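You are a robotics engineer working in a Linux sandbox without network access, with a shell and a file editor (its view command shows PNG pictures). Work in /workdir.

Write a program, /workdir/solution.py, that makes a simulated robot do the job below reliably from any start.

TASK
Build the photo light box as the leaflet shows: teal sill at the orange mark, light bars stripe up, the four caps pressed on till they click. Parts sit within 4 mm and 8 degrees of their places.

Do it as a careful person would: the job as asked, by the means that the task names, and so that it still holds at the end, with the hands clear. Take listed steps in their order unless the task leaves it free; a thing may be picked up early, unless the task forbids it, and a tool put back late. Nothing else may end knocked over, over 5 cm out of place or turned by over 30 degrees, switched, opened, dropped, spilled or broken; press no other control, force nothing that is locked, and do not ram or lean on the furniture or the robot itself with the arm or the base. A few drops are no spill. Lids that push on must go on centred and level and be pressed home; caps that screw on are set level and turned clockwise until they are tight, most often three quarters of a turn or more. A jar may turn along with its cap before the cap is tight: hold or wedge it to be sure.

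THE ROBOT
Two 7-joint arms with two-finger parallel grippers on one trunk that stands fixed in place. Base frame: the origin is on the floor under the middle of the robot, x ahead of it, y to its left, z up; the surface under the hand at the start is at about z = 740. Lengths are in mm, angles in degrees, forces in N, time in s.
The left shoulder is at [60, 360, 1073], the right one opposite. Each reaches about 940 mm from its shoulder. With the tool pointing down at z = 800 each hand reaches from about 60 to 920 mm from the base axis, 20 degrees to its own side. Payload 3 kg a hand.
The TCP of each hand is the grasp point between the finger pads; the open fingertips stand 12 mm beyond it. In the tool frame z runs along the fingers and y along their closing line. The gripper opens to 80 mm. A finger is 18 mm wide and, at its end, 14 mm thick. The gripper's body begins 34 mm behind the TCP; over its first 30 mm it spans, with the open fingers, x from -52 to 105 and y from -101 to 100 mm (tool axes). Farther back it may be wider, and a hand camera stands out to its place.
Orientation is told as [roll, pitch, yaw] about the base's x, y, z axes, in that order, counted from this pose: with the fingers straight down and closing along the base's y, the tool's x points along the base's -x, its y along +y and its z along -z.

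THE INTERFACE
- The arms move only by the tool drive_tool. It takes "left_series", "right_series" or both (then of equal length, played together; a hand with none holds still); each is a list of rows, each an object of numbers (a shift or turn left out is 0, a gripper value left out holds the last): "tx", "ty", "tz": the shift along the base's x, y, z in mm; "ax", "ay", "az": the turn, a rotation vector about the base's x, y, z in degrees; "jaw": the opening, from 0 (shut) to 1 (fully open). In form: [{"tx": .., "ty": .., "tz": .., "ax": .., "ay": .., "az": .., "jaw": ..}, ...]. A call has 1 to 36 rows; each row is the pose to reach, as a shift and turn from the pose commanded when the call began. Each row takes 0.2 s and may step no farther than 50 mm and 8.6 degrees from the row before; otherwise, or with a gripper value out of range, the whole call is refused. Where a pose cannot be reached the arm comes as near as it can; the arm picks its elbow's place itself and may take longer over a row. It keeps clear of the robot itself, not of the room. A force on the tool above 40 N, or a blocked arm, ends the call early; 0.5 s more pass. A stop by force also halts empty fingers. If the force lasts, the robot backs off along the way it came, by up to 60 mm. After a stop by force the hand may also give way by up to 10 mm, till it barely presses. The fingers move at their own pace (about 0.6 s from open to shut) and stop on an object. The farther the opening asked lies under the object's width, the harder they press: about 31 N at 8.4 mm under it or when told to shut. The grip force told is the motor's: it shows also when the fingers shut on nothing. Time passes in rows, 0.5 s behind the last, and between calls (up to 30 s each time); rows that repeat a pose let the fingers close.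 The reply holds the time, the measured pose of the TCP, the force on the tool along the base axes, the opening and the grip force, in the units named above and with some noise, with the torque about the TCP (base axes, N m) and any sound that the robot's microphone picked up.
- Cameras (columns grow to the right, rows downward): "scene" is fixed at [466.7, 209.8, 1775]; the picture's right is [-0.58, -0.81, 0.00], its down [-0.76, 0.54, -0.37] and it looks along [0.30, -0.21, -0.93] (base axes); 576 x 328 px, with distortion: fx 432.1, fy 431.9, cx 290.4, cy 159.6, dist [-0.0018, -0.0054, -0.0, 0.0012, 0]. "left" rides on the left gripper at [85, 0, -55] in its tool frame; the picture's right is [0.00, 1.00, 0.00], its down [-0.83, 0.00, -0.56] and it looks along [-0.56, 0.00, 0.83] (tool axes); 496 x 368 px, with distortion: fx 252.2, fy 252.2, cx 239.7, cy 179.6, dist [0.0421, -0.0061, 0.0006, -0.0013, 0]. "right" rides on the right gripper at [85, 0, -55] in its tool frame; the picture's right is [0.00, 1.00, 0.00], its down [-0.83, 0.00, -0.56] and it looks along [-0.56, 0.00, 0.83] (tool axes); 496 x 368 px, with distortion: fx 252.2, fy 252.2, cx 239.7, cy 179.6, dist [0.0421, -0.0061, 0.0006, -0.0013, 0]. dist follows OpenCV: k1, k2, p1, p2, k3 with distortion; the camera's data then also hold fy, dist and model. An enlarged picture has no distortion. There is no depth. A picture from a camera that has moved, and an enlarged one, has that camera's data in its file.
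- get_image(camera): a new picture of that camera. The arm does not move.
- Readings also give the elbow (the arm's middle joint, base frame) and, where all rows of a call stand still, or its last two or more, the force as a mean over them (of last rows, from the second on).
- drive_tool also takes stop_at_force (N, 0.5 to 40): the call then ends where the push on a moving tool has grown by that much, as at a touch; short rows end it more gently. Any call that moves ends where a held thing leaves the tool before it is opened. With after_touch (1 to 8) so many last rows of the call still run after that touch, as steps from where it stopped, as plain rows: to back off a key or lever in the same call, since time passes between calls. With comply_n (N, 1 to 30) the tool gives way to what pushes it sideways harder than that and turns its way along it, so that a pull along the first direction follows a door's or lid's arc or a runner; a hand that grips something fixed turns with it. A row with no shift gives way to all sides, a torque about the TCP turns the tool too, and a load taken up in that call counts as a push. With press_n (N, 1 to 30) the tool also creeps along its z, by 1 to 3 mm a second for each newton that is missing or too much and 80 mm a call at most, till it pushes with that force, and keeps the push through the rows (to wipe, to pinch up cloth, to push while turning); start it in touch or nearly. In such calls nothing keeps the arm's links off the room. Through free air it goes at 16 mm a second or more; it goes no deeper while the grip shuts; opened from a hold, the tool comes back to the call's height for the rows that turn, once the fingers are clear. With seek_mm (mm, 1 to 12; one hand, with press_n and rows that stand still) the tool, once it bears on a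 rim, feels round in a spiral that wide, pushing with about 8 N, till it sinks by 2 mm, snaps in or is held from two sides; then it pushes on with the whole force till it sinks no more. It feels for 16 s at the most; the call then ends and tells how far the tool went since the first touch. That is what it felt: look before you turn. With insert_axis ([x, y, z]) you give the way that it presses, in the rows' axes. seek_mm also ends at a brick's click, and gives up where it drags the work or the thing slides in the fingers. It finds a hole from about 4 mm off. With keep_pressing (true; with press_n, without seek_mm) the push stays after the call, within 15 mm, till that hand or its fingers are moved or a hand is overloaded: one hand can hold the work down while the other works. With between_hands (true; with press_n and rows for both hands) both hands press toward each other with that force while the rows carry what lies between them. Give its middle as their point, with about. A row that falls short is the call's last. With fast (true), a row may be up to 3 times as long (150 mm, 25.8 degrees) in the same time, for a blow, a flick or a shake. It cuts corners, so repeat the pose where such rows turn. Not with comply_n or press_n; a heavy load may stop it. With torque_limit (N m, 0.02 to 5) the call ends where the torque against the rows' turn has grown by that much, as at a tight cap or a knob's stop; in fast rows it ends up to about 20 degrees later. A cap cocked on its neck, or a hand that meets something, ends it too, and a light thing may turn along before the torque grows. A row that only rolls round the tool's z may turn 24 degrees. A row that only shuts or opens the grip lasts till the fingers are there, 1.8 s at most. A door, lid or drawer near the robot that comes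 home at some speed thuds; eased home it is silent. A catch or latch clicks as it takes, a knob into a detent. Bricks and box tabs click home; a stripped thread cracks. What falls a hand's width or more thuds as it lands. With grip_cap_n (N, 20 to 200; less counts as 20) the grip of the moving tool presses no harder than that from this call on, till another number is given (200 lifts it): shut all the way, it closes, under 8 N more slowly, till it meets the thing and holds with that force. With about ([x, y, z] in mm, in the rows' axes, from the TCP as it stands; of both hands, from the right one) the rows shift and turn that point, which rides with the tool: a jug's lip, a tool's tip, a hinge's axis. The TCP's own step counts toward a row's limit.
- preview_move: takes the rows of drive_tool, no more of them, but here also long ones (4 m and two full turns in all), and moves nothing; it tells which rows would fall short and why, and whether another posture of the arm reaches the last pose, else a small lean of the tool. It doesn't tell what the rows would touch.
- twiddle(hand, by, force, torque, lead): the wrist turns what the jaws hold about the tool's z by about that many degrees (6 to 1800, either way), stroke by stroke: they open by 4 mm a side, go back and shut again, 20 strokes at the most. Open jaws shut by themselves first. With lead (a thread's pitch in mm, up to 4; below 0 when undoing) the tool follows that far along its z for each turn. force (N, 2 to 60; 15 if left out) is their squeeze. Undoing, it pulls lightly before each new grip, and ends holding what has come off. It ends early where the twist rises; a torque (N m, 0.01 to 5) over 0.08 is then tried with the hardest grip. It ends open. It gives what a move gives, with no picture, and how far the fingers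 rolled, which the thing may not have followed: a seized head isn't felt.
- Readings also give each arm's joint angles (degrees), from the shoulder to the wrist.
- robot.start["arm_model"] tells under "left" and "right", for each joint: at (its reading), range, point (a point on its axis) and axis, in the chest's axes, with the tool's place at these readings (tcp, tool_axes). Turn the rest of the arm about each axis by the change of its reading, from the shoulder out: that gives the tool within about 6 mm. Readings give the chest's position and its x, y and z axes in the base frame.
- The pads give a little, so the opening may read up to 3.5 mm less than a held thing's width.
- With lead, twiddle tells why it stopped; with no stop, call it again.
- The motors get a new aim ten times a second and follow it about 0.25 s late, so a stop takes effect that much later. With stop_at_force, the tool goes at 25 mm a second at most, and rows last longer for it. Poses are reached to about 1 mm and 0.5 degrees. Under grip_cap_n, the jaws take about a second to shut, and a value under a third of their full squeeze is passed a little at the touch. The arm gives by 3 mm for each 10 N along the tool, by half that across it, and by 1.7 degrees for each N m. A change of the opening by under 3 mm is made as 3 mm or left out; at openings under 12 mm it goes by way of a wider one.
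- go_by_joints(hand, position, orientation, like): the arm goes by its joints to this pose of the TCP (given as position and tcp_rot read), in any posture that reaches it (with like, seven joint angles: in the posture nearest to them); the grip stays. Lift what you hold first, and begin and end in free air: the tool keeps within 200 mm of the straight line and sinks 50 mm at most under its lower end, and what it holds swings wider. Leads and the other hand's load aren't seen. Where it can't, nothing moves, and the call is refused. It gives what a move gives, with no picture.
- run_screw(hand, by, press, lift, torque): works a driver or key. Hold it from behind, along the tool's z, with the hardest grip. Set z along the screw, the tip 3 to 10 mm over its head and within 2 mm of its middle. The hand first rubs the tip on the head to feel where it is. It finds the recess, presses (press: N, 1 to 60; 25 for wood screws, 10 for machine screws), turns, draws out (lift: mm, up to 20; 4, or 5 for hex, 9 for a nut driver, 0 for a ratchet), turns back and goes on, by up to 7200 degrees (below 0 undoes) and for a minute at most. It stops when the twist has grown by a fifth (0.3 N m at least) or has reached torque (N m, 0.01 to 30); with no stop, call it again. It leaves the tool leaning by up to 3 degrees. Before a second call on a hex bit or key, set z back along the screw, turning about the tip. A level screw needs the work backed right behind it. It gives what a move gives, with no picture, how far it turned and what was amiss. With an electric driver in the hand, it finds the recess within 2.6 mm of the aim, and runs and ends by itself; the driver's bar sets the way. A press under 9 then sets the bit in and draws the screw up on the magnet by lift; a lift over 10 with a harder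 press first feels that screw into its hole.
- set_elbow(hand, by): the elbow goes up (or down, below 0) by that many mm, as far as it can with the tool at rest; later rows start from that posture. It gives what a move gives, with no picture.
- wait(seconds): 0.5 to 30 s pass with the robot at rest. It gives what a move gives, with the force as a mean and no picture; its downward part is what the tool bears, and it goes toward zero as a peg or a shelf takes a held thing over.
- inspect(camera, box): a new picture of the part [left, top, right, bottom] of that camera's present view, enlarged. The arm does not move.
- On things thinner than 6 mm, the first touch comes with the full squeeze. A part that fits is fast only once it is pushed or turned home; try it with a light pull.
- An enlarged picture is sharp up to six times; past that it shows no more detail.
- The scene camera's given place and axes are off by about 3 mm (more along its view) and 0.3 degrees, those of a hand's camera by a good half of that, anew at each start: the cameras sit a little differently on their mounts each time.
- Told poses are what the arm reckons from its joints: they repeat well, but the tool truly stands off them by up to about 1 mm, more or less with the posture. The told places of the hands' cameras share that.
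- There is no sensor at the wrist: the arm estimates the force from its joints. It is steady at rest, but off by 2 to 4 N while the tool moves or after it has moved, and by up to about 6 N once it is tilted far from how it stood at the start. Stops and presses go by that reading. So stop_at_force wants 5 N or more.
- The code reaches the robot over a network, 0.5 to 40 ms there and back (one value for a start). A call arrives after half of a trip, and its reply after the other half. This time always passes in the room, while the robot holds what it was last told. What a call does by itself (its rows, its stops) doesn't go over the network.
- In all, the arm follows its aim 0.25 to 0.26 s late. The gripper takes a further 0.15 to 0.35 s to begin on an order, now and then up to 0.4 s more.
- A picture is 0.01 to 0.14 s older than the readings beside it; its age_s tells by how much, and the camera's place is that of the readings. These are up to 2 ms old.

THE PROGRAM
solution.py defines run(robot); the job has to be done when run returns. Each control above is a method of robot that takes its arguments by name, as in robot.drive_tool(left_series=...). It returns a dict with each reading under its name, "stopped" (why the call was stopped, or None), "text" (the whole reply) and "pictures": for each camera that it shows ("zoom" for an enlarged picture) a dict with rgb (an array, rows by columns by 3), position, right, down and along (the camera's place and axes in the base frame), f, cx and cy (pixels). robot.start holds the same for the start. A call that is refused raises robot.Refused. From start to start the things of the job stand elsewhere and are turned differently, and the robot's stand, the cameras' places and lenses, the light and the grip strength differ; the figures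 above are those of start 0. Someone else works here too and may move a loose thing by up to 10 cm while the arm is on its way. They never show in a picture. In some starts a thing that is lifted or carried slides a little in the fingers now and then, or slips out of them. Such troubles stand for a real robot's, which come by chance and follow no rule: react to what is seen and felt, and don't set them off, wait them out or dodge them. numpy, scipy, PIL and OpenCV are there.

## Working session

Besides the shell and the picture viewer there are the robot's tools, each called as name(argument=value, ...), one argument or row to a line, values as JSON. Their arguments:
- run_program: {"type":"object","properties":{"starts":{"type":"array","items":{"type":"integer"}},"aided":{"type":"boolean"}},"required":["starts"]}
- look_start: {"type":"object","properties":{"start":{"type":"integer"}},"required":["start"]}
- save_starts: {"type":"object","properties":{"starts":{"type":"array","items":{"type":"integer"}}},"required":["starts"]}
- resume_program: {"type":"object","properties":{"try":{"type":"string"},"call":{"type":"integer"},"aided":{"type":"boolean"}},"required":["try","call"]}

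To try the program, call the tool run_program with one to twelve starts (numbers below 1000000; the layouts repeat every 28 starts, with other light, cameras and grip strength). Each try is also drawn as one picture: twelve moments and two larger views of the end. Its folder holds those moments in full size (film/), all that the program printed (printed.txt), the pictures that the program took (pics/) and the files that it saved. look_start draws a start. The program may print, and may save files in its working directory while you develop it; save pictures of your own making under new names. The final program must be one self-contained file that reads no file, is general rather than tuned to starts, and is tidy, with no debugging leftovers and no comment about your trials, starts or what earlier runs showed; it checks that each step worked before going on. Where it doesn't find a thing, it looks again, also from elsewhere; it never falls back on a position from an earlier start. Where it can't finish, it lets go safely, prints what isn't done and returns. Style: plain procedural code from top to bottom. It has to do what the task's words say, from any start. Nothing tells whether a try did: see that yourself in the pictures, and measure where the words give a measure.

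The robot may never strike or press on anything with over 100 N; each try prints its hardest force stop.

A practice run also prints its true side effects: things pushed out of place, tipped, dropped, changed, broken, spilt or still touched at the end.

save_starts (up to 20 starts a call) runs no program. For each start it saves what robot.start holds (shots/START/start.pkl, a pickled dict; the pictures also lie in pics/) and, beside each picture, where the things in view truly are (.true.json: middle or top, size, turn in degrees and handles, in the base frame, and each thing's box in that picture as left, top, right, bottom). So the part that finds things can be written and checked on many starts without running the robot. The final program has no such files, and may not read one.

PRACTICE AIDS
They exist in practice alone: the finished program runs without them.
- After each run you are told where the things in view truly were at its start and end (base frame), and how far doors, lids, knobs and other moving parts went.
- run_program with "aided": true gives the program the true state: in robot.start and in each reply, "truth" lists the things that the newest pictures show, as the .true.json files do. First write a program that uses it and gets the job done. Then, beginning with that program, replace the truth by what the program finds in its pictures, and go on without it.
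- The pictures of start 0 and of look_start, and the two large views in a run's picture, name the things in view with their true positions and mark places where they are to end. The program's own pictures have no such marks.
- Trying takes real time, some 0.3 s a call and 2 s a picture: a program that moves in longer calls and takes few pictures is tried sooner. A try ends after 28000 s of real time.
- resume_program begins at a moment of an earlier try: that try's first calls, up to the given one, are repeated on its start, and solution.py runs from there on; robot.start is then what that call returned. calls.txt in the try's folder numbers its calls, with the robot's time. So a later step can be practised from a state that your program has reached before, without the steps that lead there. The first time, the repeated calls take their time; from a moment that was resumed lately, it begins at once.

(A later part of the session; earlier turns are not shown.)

```bash
cd /workdir && wc -l src/*.py && cat dev/build.sh && cat src/a_doc.py src/a_geom.py src/b_parts.py
```

```text
    10 src/a_doc.py
   120 src/a_geom.py
   169 src/b_parts.py
   141 src/c_fit.py
   299 src/d_arm.py
   332 src/e_look.py
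   210 src/e_lost.py
   297 src/f_plan.py
   484 src/g_build.py
   125 src/h_run.py
  2187 total
#!/bin/bash
cd /workdir; cat src/*.py > solution.py
for f in "$@"; do cat $f >> solution.py; done
python3 -c "import runpy;assert 'run' in runpy.run_path('solution.py');print('built')"
python3 -m pyflakes solution.py 2>/dev/null | grep -v "redefinition\|imported but" | head
"""Builds the photo light box in the order of its leaflet.

The hands' cameras first find the base, its orange mark and the two trays. Then, part by part: a hand and a grip
are chosen, the part is measured from close by and taken, measured again between the fingers, lowered into its
place under a force limit and checked by sight. Caps are pressed till they click. A part that has been moved or
has slipped out is looked for, stood up again if need be, and put in afresh.

Lengths are in mm, angles in degrees, forces in N.
"""

from itertools import product
from types import SimpleNamespace

import cv2
import numpy as np
from scipy.optimize import least_squares
from scipy.spatial.transform import Rotation

# ---------------------------------------------------------------- poses and solids
# A pose is a 4 x 4 matrix. A solid is (pose of its middle, half sizes, whether it is round).

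UP = np.array([0.0, 0.0, 1.0])


def pose(place=(0, 0, 0), turn=(0, 0, 0)):
    T = np.eye(4)
    T[:3, :3] = cv2.Rodrigues(np.radians(np.array(turn, float)))[0]
    T[:3, 3] = place
    return T


def flat(place, yaw=0.0):
    return pose(place, (0, 0, yaw))


def spun(yaw):
    return flat((0, 0, 0), yaw)


def raised(T, height, way=UP):
    T = np.array(T)
    T[..., :3, 3] += height * way
    return T


def inv(T):
    return np.linalg.inv(T)


def put(T, points):
    return np.asarray(points, float) @ T[:3, :3].T + T[:3, 3]


def turn_of(T):
    return Rotation.from_matrix(T[:3, :3]).as_rotvec(degrees=True)


def yaw_of(T):
    return np.degrees(np.arctan2(T[1, 0], T[0, 0]))


def tilt_of(T):
    return np.degrees(np.arccos(np.clip(T[2, 2], -1, 1)))


def norm(v):
    return np.linalg.norm(v, axis=-1)


def unit(v):
    return v / np.maximum(norm(v), 1e-9)[..., None]


def dot(a, b):
    return (a * b).sum(-1, keepdims=True)


def wrap(angle):
    return (angle + 180) % 360 - 180


def block(x, y, z):
    """A box from its three ranges; a single number stands for a range about zero."""
    ends = np.array([(-r, r) if np.isscalar(r) else sorted(r) for r in (x, y, z)], float)
    return pose(ends.mean(1)), (ends[:, 1] - ends[:, 0]) / 2, False


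def drum(radius, z):
    return block(radius, radius, z)[:2] + (True,)


def moved(T, solids):
    return [(T @ at, half, is_round) for at, half, is_round in solids]


def gaps(poses, halves, solids):
    """For each set of boxes (poses: sets x boxes x 4 x 4), its least gap to the solids, up to 30 mm."""
    least = np.full(len(poses), 30.0)
    if not solids:
        return least
    others, sizes = np.array([s[0] for s in solids]), np.array([s[1] for s in solids])
    extent = np.einsum("pbij,bj->pbi", np.abs(poses[..., :3, :3]), halves)[:, :, None]
    extent = extent + np.einsum("sij,sj->si", np.abs(others[:, :3, :3]), sizes)
    apart = poses[:, :, None, :3, 3] - others[:, :3, 3]
    p, b, s = np.nonzero((np.abs(apart) - extent).max(-1) < 30)
    mine, theirs = poses[p, b, :3, :3].transpose(0, 2, 1), others[s, :3, :3].transpose(0, 2, 1)
    axes = np.concatenate([mine, theirs, np.cross(mine[:, :, None], theirs[:, None]).reshape(-1, 9, 3)], 1)
    axes = axes / np.maximum(norm(axes), 1e-3)[..., None]
    gap = np.abs(axes @ apart[p, b, s][..., None]) - np.abs(axes @ mine.transpose(0, 2, 1)) @ halves[b][..., None]
    gap -= np.abs(axes @ theirs.transpose(0, 2, 1)) @ sizes[s][..., None]
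    np.minimum.at(least, p, gap[..., 0].max(1, initial=-99))
    return least


def hidden(eye, points, solids, grow):
    """Which of the points lie behind one of the solids, grown by that much."""
    out = np.zeros(len(points), bool)
    for at, half, is_round in solids:
        start = (eye - at[:3, 3]) @ at[:3, :3]
        way = (points - eye) @ at[:3, :3] + 1e-9
        ends = np.stack([(-half - grow - start) / way, (half + grow - start) / way])
        enter, leave = ends.min(0).max(1), ends.max(0).min(1)
        if is_round:
            a, b = (way[:, :2] ** 2).sum(1), way[:, :2] @ start[:2]
            root = np.sqrt(np.maximum(b * b - a * (start[:2] @ start[:2] - (half[0] + grow) ** 2), 0))
            enter, leave = np.maximum(enter, (-b - root) / a), np.minimum(leave, (-b + root) / a)
        out |= np.maximum(enter, 0) < np.minimum(leave, 1)
    return out


# ---------------------------------------------------------------- the kit
# Each part has its origin in the middle of its underside, z up and x along its length. An outline gives,
# for an eye in that frame, rows of (edge point, edge direction) and the solids that may hide them.

TABLE = 740.0
FELT = TABLE + 8
DECK = 32.0             # the top of the base
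PITCH = 75.0            # from the middle of the base to a socket, along each side
SHOULDER = 131.7        # the length of a post without its pin
POST_LENGTH = 159.0
SOCKET_DEPTH = 26.0
POST_TOP = DECK - SOCKET_DEPTH + SHOULDER
SIGNS = (-1, 1)


def line(a, b, count):
    a, b = np.array(a, float), np.array(b, float)
    return np.c_[a + (b - a) * (np.arange(count)[:, None] + 0.5) / count, np.tile(unit(b - a), (count, 1))]


def rectangle(x, y, z, counts, trim, middle=(0, 0)):
    rows = np.vstack([line((trim - x, s * y, z), (x - trim, s * y, z), counts[0]) for s in SIGNS]
                     + [line((s * x, trim - y, z), (s * x, y - trim, z), counts[1]) for s in SIGNS])
    return rows + np.r_[middle, 0, 0, 0, 0]


def ring(radius, z, count, x=0.0):
    t = np.arange(count) * 2 * np.pi / count
    return np.c_[x + radius * np.cos(t), radius * np.sin(t), np.full(count, z), -np.sin(t), np.cos(t), 0 * t]


def flanks(radius, z, count, eye):
    """The two lines along which the eye sees an upright cylinder end."""
    angles = np.arctan2(eye[1], eye[0]) + np.arccos(radius / max(norm(eye[:2]), radius)) * np.array(SIGNS)
    return np.vstack([line((x, y, z[0]), (x, y, z[1]), count)
                      for x, y in zip(radius * np.cos(angles), radius * np.sin(angles))])


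def all_round(rows):
    return np.vstack([np.c_[put(T, rows[:, :3]), put(T, rows[:, 3:])]
                      for T in (spun(yaw) for yaw in (0, 90, 180, 270))])


def fixed(rows, solids=()):
    return lambda eye: (np.vstack(rows), solids)


def facing(rim, eye):
    """Which points of a rectangle about the origin lie over a side that the eye sees."""
    return dot(rim[:, :2] * (1 - np.abs(rim[:, 3:5])), eye[:2] - rim[:, :2])[:, 0] > 0


SOCKET_EDGES = rectangle(9.5, 9.5, DECK, (8, 8), 1.2, (PITCH, PITCH))
BASE_EDGES = [all_round(SOCKET_EDGES), line((-87.1, -48, DECK), (-87.1, 48, DECK), 20),
              *(line((-93.5, s * 49.75, DECK), (-88, s * 49.75, DECK), 3) for s in SIGNS)]
POST_EDGES = all_round(np.vstack(
    [line((9, 9, 3), (9, 9, SHOULDER - 2), 30), line((4.5, -1.8, SHOULDER), (4.5, 1.8, SHOULDER), 3)]
    + [rows for s in SIGNS for rows in (line((9, s * 2.3, 3), (9, s * 2.3, SHOULDER - 2), 16),
                                        line((9, s * 2.8, SHOULDER), (9, s * 8.5, SHOULDER), 5),
                                        line((5, s * 2.3, SHOULDER), (8.5, s * 2.3, SHOULDER), 3),
                                        line((9, s * 2.8, 0), (9, s * 8.5, 0), 6))]))
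POST_BODY = [block((i * 2.3, i * 9), (j * 2.3, j * 9), (0, SHOULDER)) for i in SIGNS for j in SIGNS] + [
    block(4.5, 4.5, (0, SHOULDER)), drum(4, (SHOULDER, POST_LENGTH - 2.3))]


def base_outline(eye):
    rim = rectangle(95, 95, DECK, (36, 36), 9)
    return np.vstack(BASE_EDGES + [rim[~facing(rim, eye)]]), ()


def pin_outline(eye):
    return np.vstack([ring(1.75, POST_LENGTH, 8), ring(4, POST_LENGTH - 2.3, 20),
                      flanks(4, (SHOULDER + 2, POST_LENGTH - 3), 9, eye)]), POST_BODY


def post_outline(eye):
    return np.vstack([POST_EDGES, pin_outline(eye)[0]]), POST_BODY


def round_outline(radius, top_radius, foot, rim, top, hole=4.5):
    return lambda eye: (np.vstack([ring(top_radius, top, 36), ring(radius, rim, 36), ring(radius, foot, 36),
                                   ring(hole, foot, 24), flanks(radius, (foot + 1, rim - 1), 6, eye)]),
                        [drum(radius, (foot, rim))])


def slab_outline(height):
    return fixed([rectangle(69.45, 1.5, z, (24, 30), 0.4) for z in (0, height)]
                 + [line((i * 69.45, j * 1.5, 1), (i * 69.45, j * 1.5, height - 1), 14) for i in SIGNS for j in SIGNS],
                 [block(69.45, 1.5, (0, height))])


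def beam_outline(height, above=(), below=()):
    """The edges of the face that the eye sees, with the marks on it; from the side, also the other face's near edge."""
    def outline(eye):
        z, marks = (height, above) if eye[2] > height / 2 else (0, below)
        rows = [rectangle(87, 11, z, (36, 8), 4), ring(4.7, z, 20, PITCH), ring(4.7, z, 20, -PITCH), *marks]
        if abs(eye[1]) > 1.5 * abs(eye[2]):
            rows.append(line((-83, 11 * np.sign(eye[1]), height - z), (83, 11 * np.sign(eye[1]), height - z), 36))
        return np.vstack(rows), ()
    return outline


def plinth_outline(eye):
    rows = [ring(24, 22, 48), ring(26, 22, 48), ring(27, 0, 48), flanks(27, (1, 20), 6, eye)]
    return np.vstack(rows), [drum(26.8, (0, 21))]


def roof_outline(eye):
    rows, knob = round_outline(11, 9.1, 14, 23.7, 26)(eye)
    rim = rectangle(84, 62, 8, (30, 24), 2)
    rim[facing(rim, eye), 2] = 5
    return np.vstack([rim, rows[36:]]), knob


def kind(outline, solids, width, grip_height, turns, rest, tips):
    """width and grip_height: where the pads take it; turns: how many turns about z look alike;
    rest: its height on the tray; tips: its points that have to meet something."""
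    return SimpleNamespace(outline=outline, solids=solids, width=width, grip_height=grip_height, turns=turns,
                           rest=rest, tips=np.array(tips, float))


MIDDLE, ENDS, HOLES = [(0, 0, 0)], [(-69.5, 0, 0), (69.5, 0, 0)], [(-PITCH, 0, 0), (PITCH, 0, 0)]
KINDS = dict(
    base=kind(base_outline, [block(95, 95, (0, DECK)), drum(5, (DECK, 44))], 10, 42, 1, TABLE, MIDDLE),
    plinth=kind(plinth_outline, [drum(27, (0, 22))], 54, 15, 24, FELT, MIDDLE),
    post=kind(post_outline, [block(9, 9, (0, SHOULDER)), drum(4, (SHOULDER, POST_LENGTH))], 18, 125, 4, FELT, MIDDLE),
    backdrop=kind(slab_outline(105), [block(69.5, 1.5, (0, 105))], 3, 95, 2, FELT, ENDS),
    diffuser=kind(slab_outline(105), [block(69.5, 1.5, (0, 105))], 3, 95, 2, FELT, ENDS),
    sill=kind(slab_outline(28), [block(69.5, 1.5, (0, 28))], 3, 19, 2, FELT, ENDS),
    rail=kind(beam_outline(8), [block(87, 11, (0, 8))], 22, 4, 2, FELT + 8, HOLES),
    bar=kind(beam_outline(10, [rectangle(40.1, 3, 10, (16, 4), 0.7)], [rectangle(58, 6, 0, (20, 4), 0.7)]),
             [block(87, 11, (0, 10))], 22, 5, 2, FELT + 8, HOLES),
    cap=kind(round_outline(9, 7, 0.2, 12, 14), [drum(9, (0, 14))], 18, 10, 24, FELT, MIDDLE),
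    roof=kind(roof_outline, [block(84, 62, (5, 8)), drum(11, (8, 26))], 22, 20, 2, FELT,
              [(-84, 0, 0), (84, 0, 0)]))
SLABS = ("backdrop", "diffuser", "sill")
BEAMS = ("rail", "bar")

# The two trays, each named for the parts in its first two rests. x runs from the first rest to the back.
TRAYS = dict(
    rail=dict(x=(-20, 290), y=(-173, 107), loose=dict(plinth=1),
              holds=[("rail", 0, 0), ("rail", 52, 0), ("sill", 100.4, 21), ("diffuser", 150.4, 21),
                     ("diffuser", 205.4, 21), ("backdrop", 260.4, 21), ("post", 190, -146), ("post", 260, -146)]),
    bar=dict(x=(-20, 290), y=(-140, 140), loose=dict(cap=4, roof=1),
             holds=[("bar", 0, 0), ("bar", 52, 0), ("post", 190, 112), ("post", 260, 112)]))


def holder_solids(name):
    if name == "post":
        return [block(15, 15, (0, 17))]
    if name in SLABS:
        return [block((s * 38, s * 53), 8, (0, 11)) for s in SIGNS]
    return [block((s * 38, s * 54), 10, (0, 8)) for s in SIGNS]


# The leaflet's steps: each kind of part and its places. The base's x runs from the orange mark to the back.
CORNERS = [(i * PITCH, j * PITCH) for i in SIGNS for j in SIGNS]
STEPS = [("plinth", [flat((0, 0, DECK))]),
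         ("post", [flat((x, y, DECK - SOCKET_DEPTH)) for x, y in CORNERS]),
         ("backdrop", [flat((PITCH, 0, DECK), 90)]),
         ("diffuser", [flat((0, s * PITCH, DECK)) for s in SIGNS]),
         ("sill", [flat((-PITCH, 0, DECK), 90)]),
         ("rail", [flat((0, s * PITCH, POST_TOP)) for s in SIGNS]),
         ("bar", [flat((s * PITCH, 0, POST_TOP + 8), 90) for s in SIGNS]),
         ("cap", [flat((x, y, POST_TOP + 18)) for x, y in CORNERS]),
         ("roof", [flat((0, 0, POST_TOP + 3), 90)])]
LATEST = dict(plinth="backdrop", backdrop="rail", diffuser="rail")     # the step before which such a part has to be in
```

```bash
cd /workdir && cat src/f_plan.py
```

```text
# ---------------------------------------------------------------- choosing a hand and a grip

# How far above its place a part first meets something.
ENTRY = dict(base=0, plinth=12, post=SOCKET_DEPTH, backdrop=POST_TOP - DECK, diffuser=POST_TOP - DECK,
             sill=POST_TOP - DECK, rail=27.5, bar=19.5, cap=9.5, roof=15)
TIPPED = ("plinth", "post", "cap")      # these can be tipped up between the fingers when they have fallen over


def open_width(name, skew=0):
    return KINDS[name].width + (16 if name in SLABS else 14 + abs(skew) / 2)


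def hover_height(name):
    return ENTRY[name] + (46 if name in SLABS else 25)


def grip_of(way, skew=0):
    """The tool's pose in the frame of the part that it holds."""
    return way.pads @ pose(turn=(skew, 0, 0)) @ pose(turn=(0, way.lean, 0)) @ DOWN @ pose(-PAD * UP)


def dip_of(lean):
    """How much lower the fingertips' corners come when the tool leans about the pads."""
    return 9.5 * np.sin(np.radians(abs(lean))) - PAD_TIP * (1 - np.cos(np.radians(lean)))


def ways_to_hold(hand, name):
    """The ways to hold a part: where the pads sit, how the tool leans and what that costs in sureness."""
    tall = name in SLABS or name == "post"
    ways = []
    for lean in (0, -10, 10, -20, 20, -30, 30) + (-40, 40, -45, 45, -50, 50) * (name != "roof"):
        dip = dip_of(lean)
        for along in (0, -15, 15, -30, 30, -45, 45) if name in SLABS + BEAMS else (0,):
            for higher in (0, 4) if name in SLABS else (0,) if tall else (0, 6 + dip, 9) if name in BEAMS else (dip,):
                for yaw in range(0, 180, 15) if name == "roof" else (0,):
                    cost = (lean / (20 if tall else 12)) ** 2 + (along / 30) ** 2 + higher / 4 * (name in SLABS + BEAMS)
                    pads = flat((along, 0, KINDS[name].grip_height + higher), yaw)
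                    ways.append(SimpleNamespace(pads=pads, lean=lean, cost=cost))
    tools = np.array([grip_of(way) for way in ways])
    room = gaps(tools[:, None] @ np.array([s[0] for s in PALM]), np.array([s[1] for s in PALM]), KINDS[name].solids)
    for way, T in zip(ways, tools):
        view = foreseen(hand, T)
        way.cost += 3 * (not inside(view, project(view, KINDS[name].tips), 12).any())
    return [way for way, gap in zip(ways, room) if gap > 2]


def strain(hand, tools, heights):
    """What it costs the arm to stand at these heights above these tool poses."""
    cost = np.zeros(len(tools))
    for height in heights:
        span, twist, _, _ = posture(hand, raised(tools, height))
        here = (np.maximum(span - STRETCH_LIMIT + 30, 0) / 20) ** 2 + (np.maximum(np.abs(twist) - 135, 0) / 15) ** 2
        here += 0.002 * np.abs(twist - 45 * SIDE[hand])
        cost = np.maximum(cost, np.where((span < STRETCH_LIMIT) & (np.abs(twist) < TWIST_LIMIT - 4), here, np.inf))
    return cost


def way_out(pads):
    """The direction, as near to upward as may be, in which open fingers leave a part from these pads."""
    return unit(UP - pads[..., 2:3, 1] * pads[..., :3, 1])


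def crowding(hand, part, tools, heights, out=UP, width=None):
    """What it costs to come so near to other things with open fingers, or to catch another part in shutting them."""
    gap = np.min([clearance(hand, raised(raised(tools, h, out), 4), width or open_width(part.kind), leave_out=[part])
                  for h in heights], 0)
    pads = raised(tools, min(heights), out)[:, None] @ [pose((0, s * KINDS[part.kind].width / 2, PAD)) for s in SIGNS]
    caught = gaps(pads, np.tile((9, 1.5, 9), (2, 1)), part_solids([part])) < -0.5
    return np.where(gap > 3, (np.maximum(12 - gap, 0) / 4) ** 2 + 25 * caught, np.inf)


def whim(count):
    """Costs drawn by lot, so that a step that has failed is tried in other ways."""
    return np.random.default_rng(S.attempt).uniform(0, 4 * max(S.attempt - 1, 0), count)


def best_turns(hand, part, at, ways, heights, skews=(0,), falls=(0,)):
    """For each way to hold the part at that pose: the least cost, and the turn, skew and fall that give it."""
    turns = KINDS[part.kind].turns
    options = [(spun(360 * k / turns), skew) for k in range(turns) for skew in skews]
    tools = np.array([at @ turn @ grip_of(way, skew) for way in ways for turn, skew in options])
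    out = way_out(np.array([at @ turn @ way.pads for way in ways for turn, _ in options]))
    base = np.tile([skew ** 2 / max(1.5 * max(skews), 1) for _, skew in options], len(ways))
    base += strain(hand, tools, heights) + whim(len(tools)) + (tools[:, 2, 1] / 0.15) ** 2 * (turns == 24)
    costs = np.full((len(tools), len(falls)), np.inf)
    usable = np.isfinite(base) & (tools[:, 2, 2] < -0.5)
    for column, fall in enumerate(falls if usable.any() else ()):
        costs[usable, column] = base[usable] + fall / 3 + 3 * (fall > 0) + crowding(
            hand, part, tools[usable], {max(h, fall) for h in heights}, out[usable], open_width(part.kind, max(skews)))
    costs = costs.reshape(len(ways), -1)
    return costs.min(1), [options[i // len(falls)] + (falls[i % len(falls)],) for i in costs.argmin(1)]


def plan_for(hand, part, place, afresh=False):
    """The best way for that hand to bring the part to a place on the base: from where it is, or from a fresh grip."""
    name = part.kind
    ways = ways_to_hold(hand, name)
    skews = (0, -4, 4, -8, 8, -12, 12, -16, 16) if name in SLABS else (0,)
    falls = (0, 5, 10, 15, 20, 25, 30, 40, 50) if name in SLABS else (0,)
    top = hover_height(name)
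    pick_cost, picks = best_turns(hand, part, part.at, ways, (0, 30, 60), skews)
    place_cost, places = best_turns(hand, part, S.base.at @ place, ways, (0, top / 2, top), falls=falls)
    cost = np.array([way.cost for way in ways]) + (0 if afresh else pick_cost) + place_cost
    best = cost.argmin()
    return SimpleNamespace(action=fetch, cost=cost[best], hand=hand, part=part, way=ways[best], tries=0,
                           pick_turn=picks[best][0], skew=picks[best][1], place=place @ places[best][0],
                           fall=places[best][2])


def free_spot(hand, part, grips, pitches=(0,), room=14):
    """The best place on a tray for the part, pitched by one of these angles, that allows these grips; and its cost."""
    middle, half, _ = KINDS[part.kind].solids[0]
    half = half + (room - 14, 0, 0)
    lies = [pose(turn=(0, pitch, 0)) for pitch in pitches]
    lies = [raised(lie, np.abs(lie[2, :3]) @ half + S.base.at[2, 3] - TABLE) @ inv(middle) for lie in lies]
    spots = []
    for name, tray in S.trays.items():
        low, high = np.array([TRAYS[name]["x"], TRAYS[name]["y"]]).T
        poses = np.array([flat((x, y, 0), yaw) for x in range(low[0], high[0], 22) for y in range(low[1], high[1], 22)
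                          for yaw in range(0, 360, 45)])
        poses = (poses[:, None] @ lies).reshape(-1, 4, 4)
        centres, extent = (poses @ middle)[:, :2, 3], np.abs(poses[:, :2, :3]) @ half + 10
        poses = tray @ poses[((centres - extent > low) & (centres + extent < high)).all(1)]
        spots += list(poses[gaps((poses @ middle)[:, None], half[None], S.holders + part_solids([part])) > 14])
    spots = np.reshape(spots, (-1, 4, 4))
    cost = norm(spots[:, :3, 3] - part.at[:3, 3]) / 200 + 1 - (spots @ grips[0])[:, :3, 0] @ (part.at @ grips[0])[:3, 0]
    for grip in grips:
        cost += np.where((spots @ grip)[:, 2, 2] < -0.4, strain(hand, spots @ grip, (0, 60)), np.inf)
    spots, cost = spots[np.isfinite(cost)], cost[np.isfinite(cost)]
    if not len(spots):
        return part.origin, np.inf
    cost += sum(crowding(hand, part, spots @ grip, (0,)) for grip in grips)
    return spots[cost.argmin()], cost.min()


def fallen(part):
    return tilt_of(part.at) > 50


def slanted(height, lean, back, cost=0, pitches=(0,), then=()):
    """A way to hold a part from any side; pitches: how it is put down; then: the grips that are to follow."""
    return SimpleNamespace(pads=pose(height * UP + put(pose(turn=(0, lean, 0)), back * UP)), lean=lean,
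                           cost=cost + back / 3, pitches=pitches, then=list(then))


def ways_to_right(part):
    """The ways to tip a fallen part up by a quarter turn, or else to lay it down where that can be done."""
    post = part.kind == "post"
    height = KINDS["post"].grip_height if post else KINDS[part.kind].solids[0][0][2, 3]
    sides = [(s, back) for s in SIGNS for back in (3, 6, 9, 12)]
    if tilt_of(part.at) > 135:
        ways = [slanted(height, s * 135, back, 0, (-s * 108,)) for s, back in sides]
        return ways + [slanted(height, 180, 3, 30, (180,), [grip_of(slanted(height, -135, 9))])]
    tipping = slanted(height, -55 if post else -45, 9)
    return [slanted(height, s * lean, back, lean / 20, (0,) if post else (-s * 18,))
            for s, back in sides for lean in ((45, 55, 65) if post else (45,))] + [
        slanted(along, s * lean, back, 30 + abs(lean - 90) / 5, (-s * 90,), [spun(90 + s * 90) @ grip_of(tipping)])
        for s, back in sides for lean in (65, 90, 115) for along in ((70, 30, 115, 15) if post else (height,))]


def plan_to_shift(hand, part, skews=(0,)):
    """The best way for that hand to put the part down in the open, nearer to upright if it has fallen over."""
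    ways = ways_to_right(part) if fallen(part) else [
        SimpleNamespace(**vars(way), pitches=(0,), then=[]) for way in ways_to_hold(hand, part.kind)]
    costs, picks = best_turns(hand, part, part.at, ways, (0, 30, 60), skews)
    costs += [way.cost for way in ways]
    best = SimpleNamespace(cost=np.inf)
    for index in np.argsort(costs):
        if costs[index] + 5 >= best.cost:
            break
        spot, cost = free_spot(hand, part, [grip_of(ways[index])] + ways[index].then, ways[index].pitches)
        if costs[index] + cost < best.cost:
            best = SimpleNamespace(action=fetch, cost=costs[index] + cost, hand=hand, part=part, way=ways[index],
                                   pick_turn=picks[index][0], skew=picks[index][1], place=None, spot=spot)
    return best


def sides_of(name):
    """Frames in the middle of a box-shaped part, turned in all 24 ways, with its half sizes along their axes."""
    middle, half, _ = KINDS[name].solids[0]
    frames = [middle @ pose(turn=turn) for turn in Rotation.create_group("O").as_rotvec(degrees=True)]
    return [(frame, (half @ np.abs(frame[:3, :3])).round(1)) for frame in frames]


def ways_to_grab(part):
    """The ways to take a plate or a beam by any edge from above, with the fingers askew to it if need be."""
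    ways = []
    for (frame, (length, width, height)), skew, lean in product(
            sides_of(part.kind), range(-65, 66, 5), (0, -20, 20, -40, 40)):
        askew, plate, lying = pose(turn=(skew, 0, 0)), width < 2, part.at @ frame
        axes, gain = lying @ askew @ pose(turn=(0, lean, 0)), (lying @ askew - lying)[2, 2]
        if width > 15 or axes[2, 2] < 0.55 or (gain < -0.05 if plate else abs(skew) > 30):
            continue
        upright = frame[2, 2] > 0.5 or (frame[2, 2] < -0.5 and part.kind != "bar")
        cost = (skew / (25 if plate else 12)) ** 2 + (lean / 20) ** 2 + 12 * (not upright)
        for along, depth in product(np.unique(np.linspace(-1, 1, 7) * max(length - 14, 0)),
                                    (3, 6) if height < 2 else (7, 12, 17)):
            edge, slant = frame @ pose((along, 0, height)), (depth + dip_of(lean) + 2) * np.tan(np.radians(skew))
            ways.append(SimpleNamespace(
                edge=edge, skew=skew, lean=lean, depth=depth, upright=upright, rise=2 * height * gain * plate,
                pads=edge @ askew @ pose((0, -slant / 2, PAD_TIP - depth)), opening=2 * width + abs(slant) + 11,
                cost=cost + (along / 30) ** 2 + 60 / depth))
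    return ways


def plan_to_grab(hand, part, place):
    """The best way for that hand to take a plate or a beam however it lies."""
    best, ways = SimpleNamespace(cost=np.inf), ways_to_grab(part)
    then = plan_for(hand, part, place, afresh=True) if part.kind in SLABS else SimpleNamespace(cost=0)
    tools = np.array([part.at @ grip_of(way) for way in ways])
    costs = strain(hand, tools, (0, 60)) + [way.cost + then.cost for way in ways] + whim(len(ways))
    costs[clearance(hand, raised(tools, 4), 10, leave_out=[part]) < -4] = np.inf
    for index in np.argsort(costs):
        way = ways[index]
        if costs[index] >= best.cost:
            break
        if gaps(*arm_boxes(hand, tools[[index]], PALM), moved(part.at, KINDS[part.kind].solids))[0] > 3:
            out = way_out(part.at @ way.pads)
            cost = costs[index] + crowding(hand, part, tools[[index]], (0, 25), out, way.opening)[0]
            if cost < best.cost:
                best = SimpleNamespace(action=salvage, cost=cost, hand=hand, part=part, way=way, place=None,
                                       spot=part.at, then=then)
    return best


def plan_to_take(parts, place):
    """The plan to right a fallen part, else to bring one to the place, else to get one out of where it lies badly."""
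    standing = [part for part in parts if not fallen(part)]
    for some, planner in (([part for part in parts if fallen(part) and part.kind in TIPPED], plan_to_shift),
                          (standing, lambda hand, part: plan_for(hand, part, place)),
                          ([part for part in standing if part.kind not in SLABS], plan_to_shift),
                          ([part for part in parts if part.kind == "post"],
                           lambda hand, part: plan_to_shift(hand, part, (-20, 20, -40, 40))),
                          ([part for part in parts if part.kind in SLABS + BEAMS],
                           lambda hand, part: plan_to_grab(hand, part, place))):
        plans = [planner(hand, part) for hand in S.hands for part in some]
        if any(np.isfinite(plan.cost) for plan in plans):
            return min(plans, key=lambda plan: plan.cost)
    return None


def ways_to_touch(part):
    """The ways to rest both fingertips, or one of an open hand, on top of the part; the best first."""
    solid = KINDS[part.kind].solids[0]
    points, normals = skin(solid, 400)
    points = (0.7 * points + 0.3 * normals * dot(points, normals))[normals @ part.at[2, :3] > 0.8]
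    points = put(part.at @ solid[0], points[::len(points) // 16 + 1])
    leans = [(0, 0, 0)] + [put(spun(way), (lean, 0, 0)) for lean in (18, 36, 52) for way in range(0, 360, 45)]
    turns = np.array([pose(turn=lean) @ spun(yaw) @ DOWN for lean in leans for yaw in range(0, 360, 20)])
    ways = []
    for hand, side in product(S.hands if len(points) else (), (0, -1, 1)):
        tips = (0, 47 * side, PAD + PAD_TIP) - np.clip(10 * turns[:, 2, :3], -1, 1) * (9.5, 7.5 if side else 14.5, 0)
        tools = np.repeat(turns[None], len(points), 0)
        tools[..., :3, 3] = points[:, None] - np.einsum("nij,nj->ni", turns[:, :3, :3], tips)
        cost = np.add.outer(2 * norm((points - points.mean(0)) / solid[1].max()), 10 * (1 + turns[:, 2, 2])).ravel()
        tools = tools.reshape(-1, 4, 4)
        cost += strain(hand, tools, (0, 50)) + abs(side) + whim(len(tools))
        for height in (6, 25, 50):
            for some in np.array_split(np.flatnonzero(np.isfinite(cost)), 8):
                cost[some[clearance(hand, raised(tools[some], height), 80 * abs(side)) < 4]] = np.inf
        ways += [SimpleNamespace(cost=cost[k], hand=hand, tool=tools[k], opening=80 * abs(side))
                 for k in np.argsort(cost)[:100] if np.isfinite(cost[k])]
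    return sorted(ways, key=lambda way: way.cost)


def plan_to_drag(part, place):
    """The plan to draw a part with a fingertip along a free way, to where a hand can take it."""
    start, ways = part.at, ways_to_touch(part)
    middle, half, is_round = KINDS[part.kind].solids[0]
    inward = unit(S.shoulder[nearest_hand(start[:3, 3])] - start[:3, 3])
    shifts = [put(spun(way), (length, 0, 0)) for length in (45, 80, 120) for way in range(0, 360, 20)]
    for by in sorted(shifts, key=lambda by: norm(by) / 60 - 2 * unit(by) @ inward):
        path = np.array([pose(t * by) for t in np.linspace(0, 1, 9)])
        room = gaps((path @ raised(start, 3) @ middle)[:, None], half[None] * (1 - 0.2 * is_round * (1 - UP)),
                    S.furniture + part_solids([part]))
        along = put(inv(S.bench), (path[-1] @ start @ middle)[:3, 3])[0]
        if room.min() < min(room[0], 2) - 1.5 or along < S.front:
            continue
        way = next((way for way in ways if in_reach(way.hand, path @ way.tool).all() and clearance(
            way.hand, raised(path @ way.tool, 2), way.opening, leave_out=[part]).min() > 3), None)
        part.at = pose(0.75 * by) @ start
        helps = way and plan_to_take([part], place)
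        part.at = start
        if helps:
            return SimpleNamespace(action=drag, part=part, by=by, **vars(way))
    return None


def choose(parts, place):
    plan = plan_to_take(parts, place)
    for part in parts:
        plan = plan or plan_to_drag(part, place)
    if not plan:
        raise Stuck(f"no hand can get at the {parts[0].kind}")
    return plan
```

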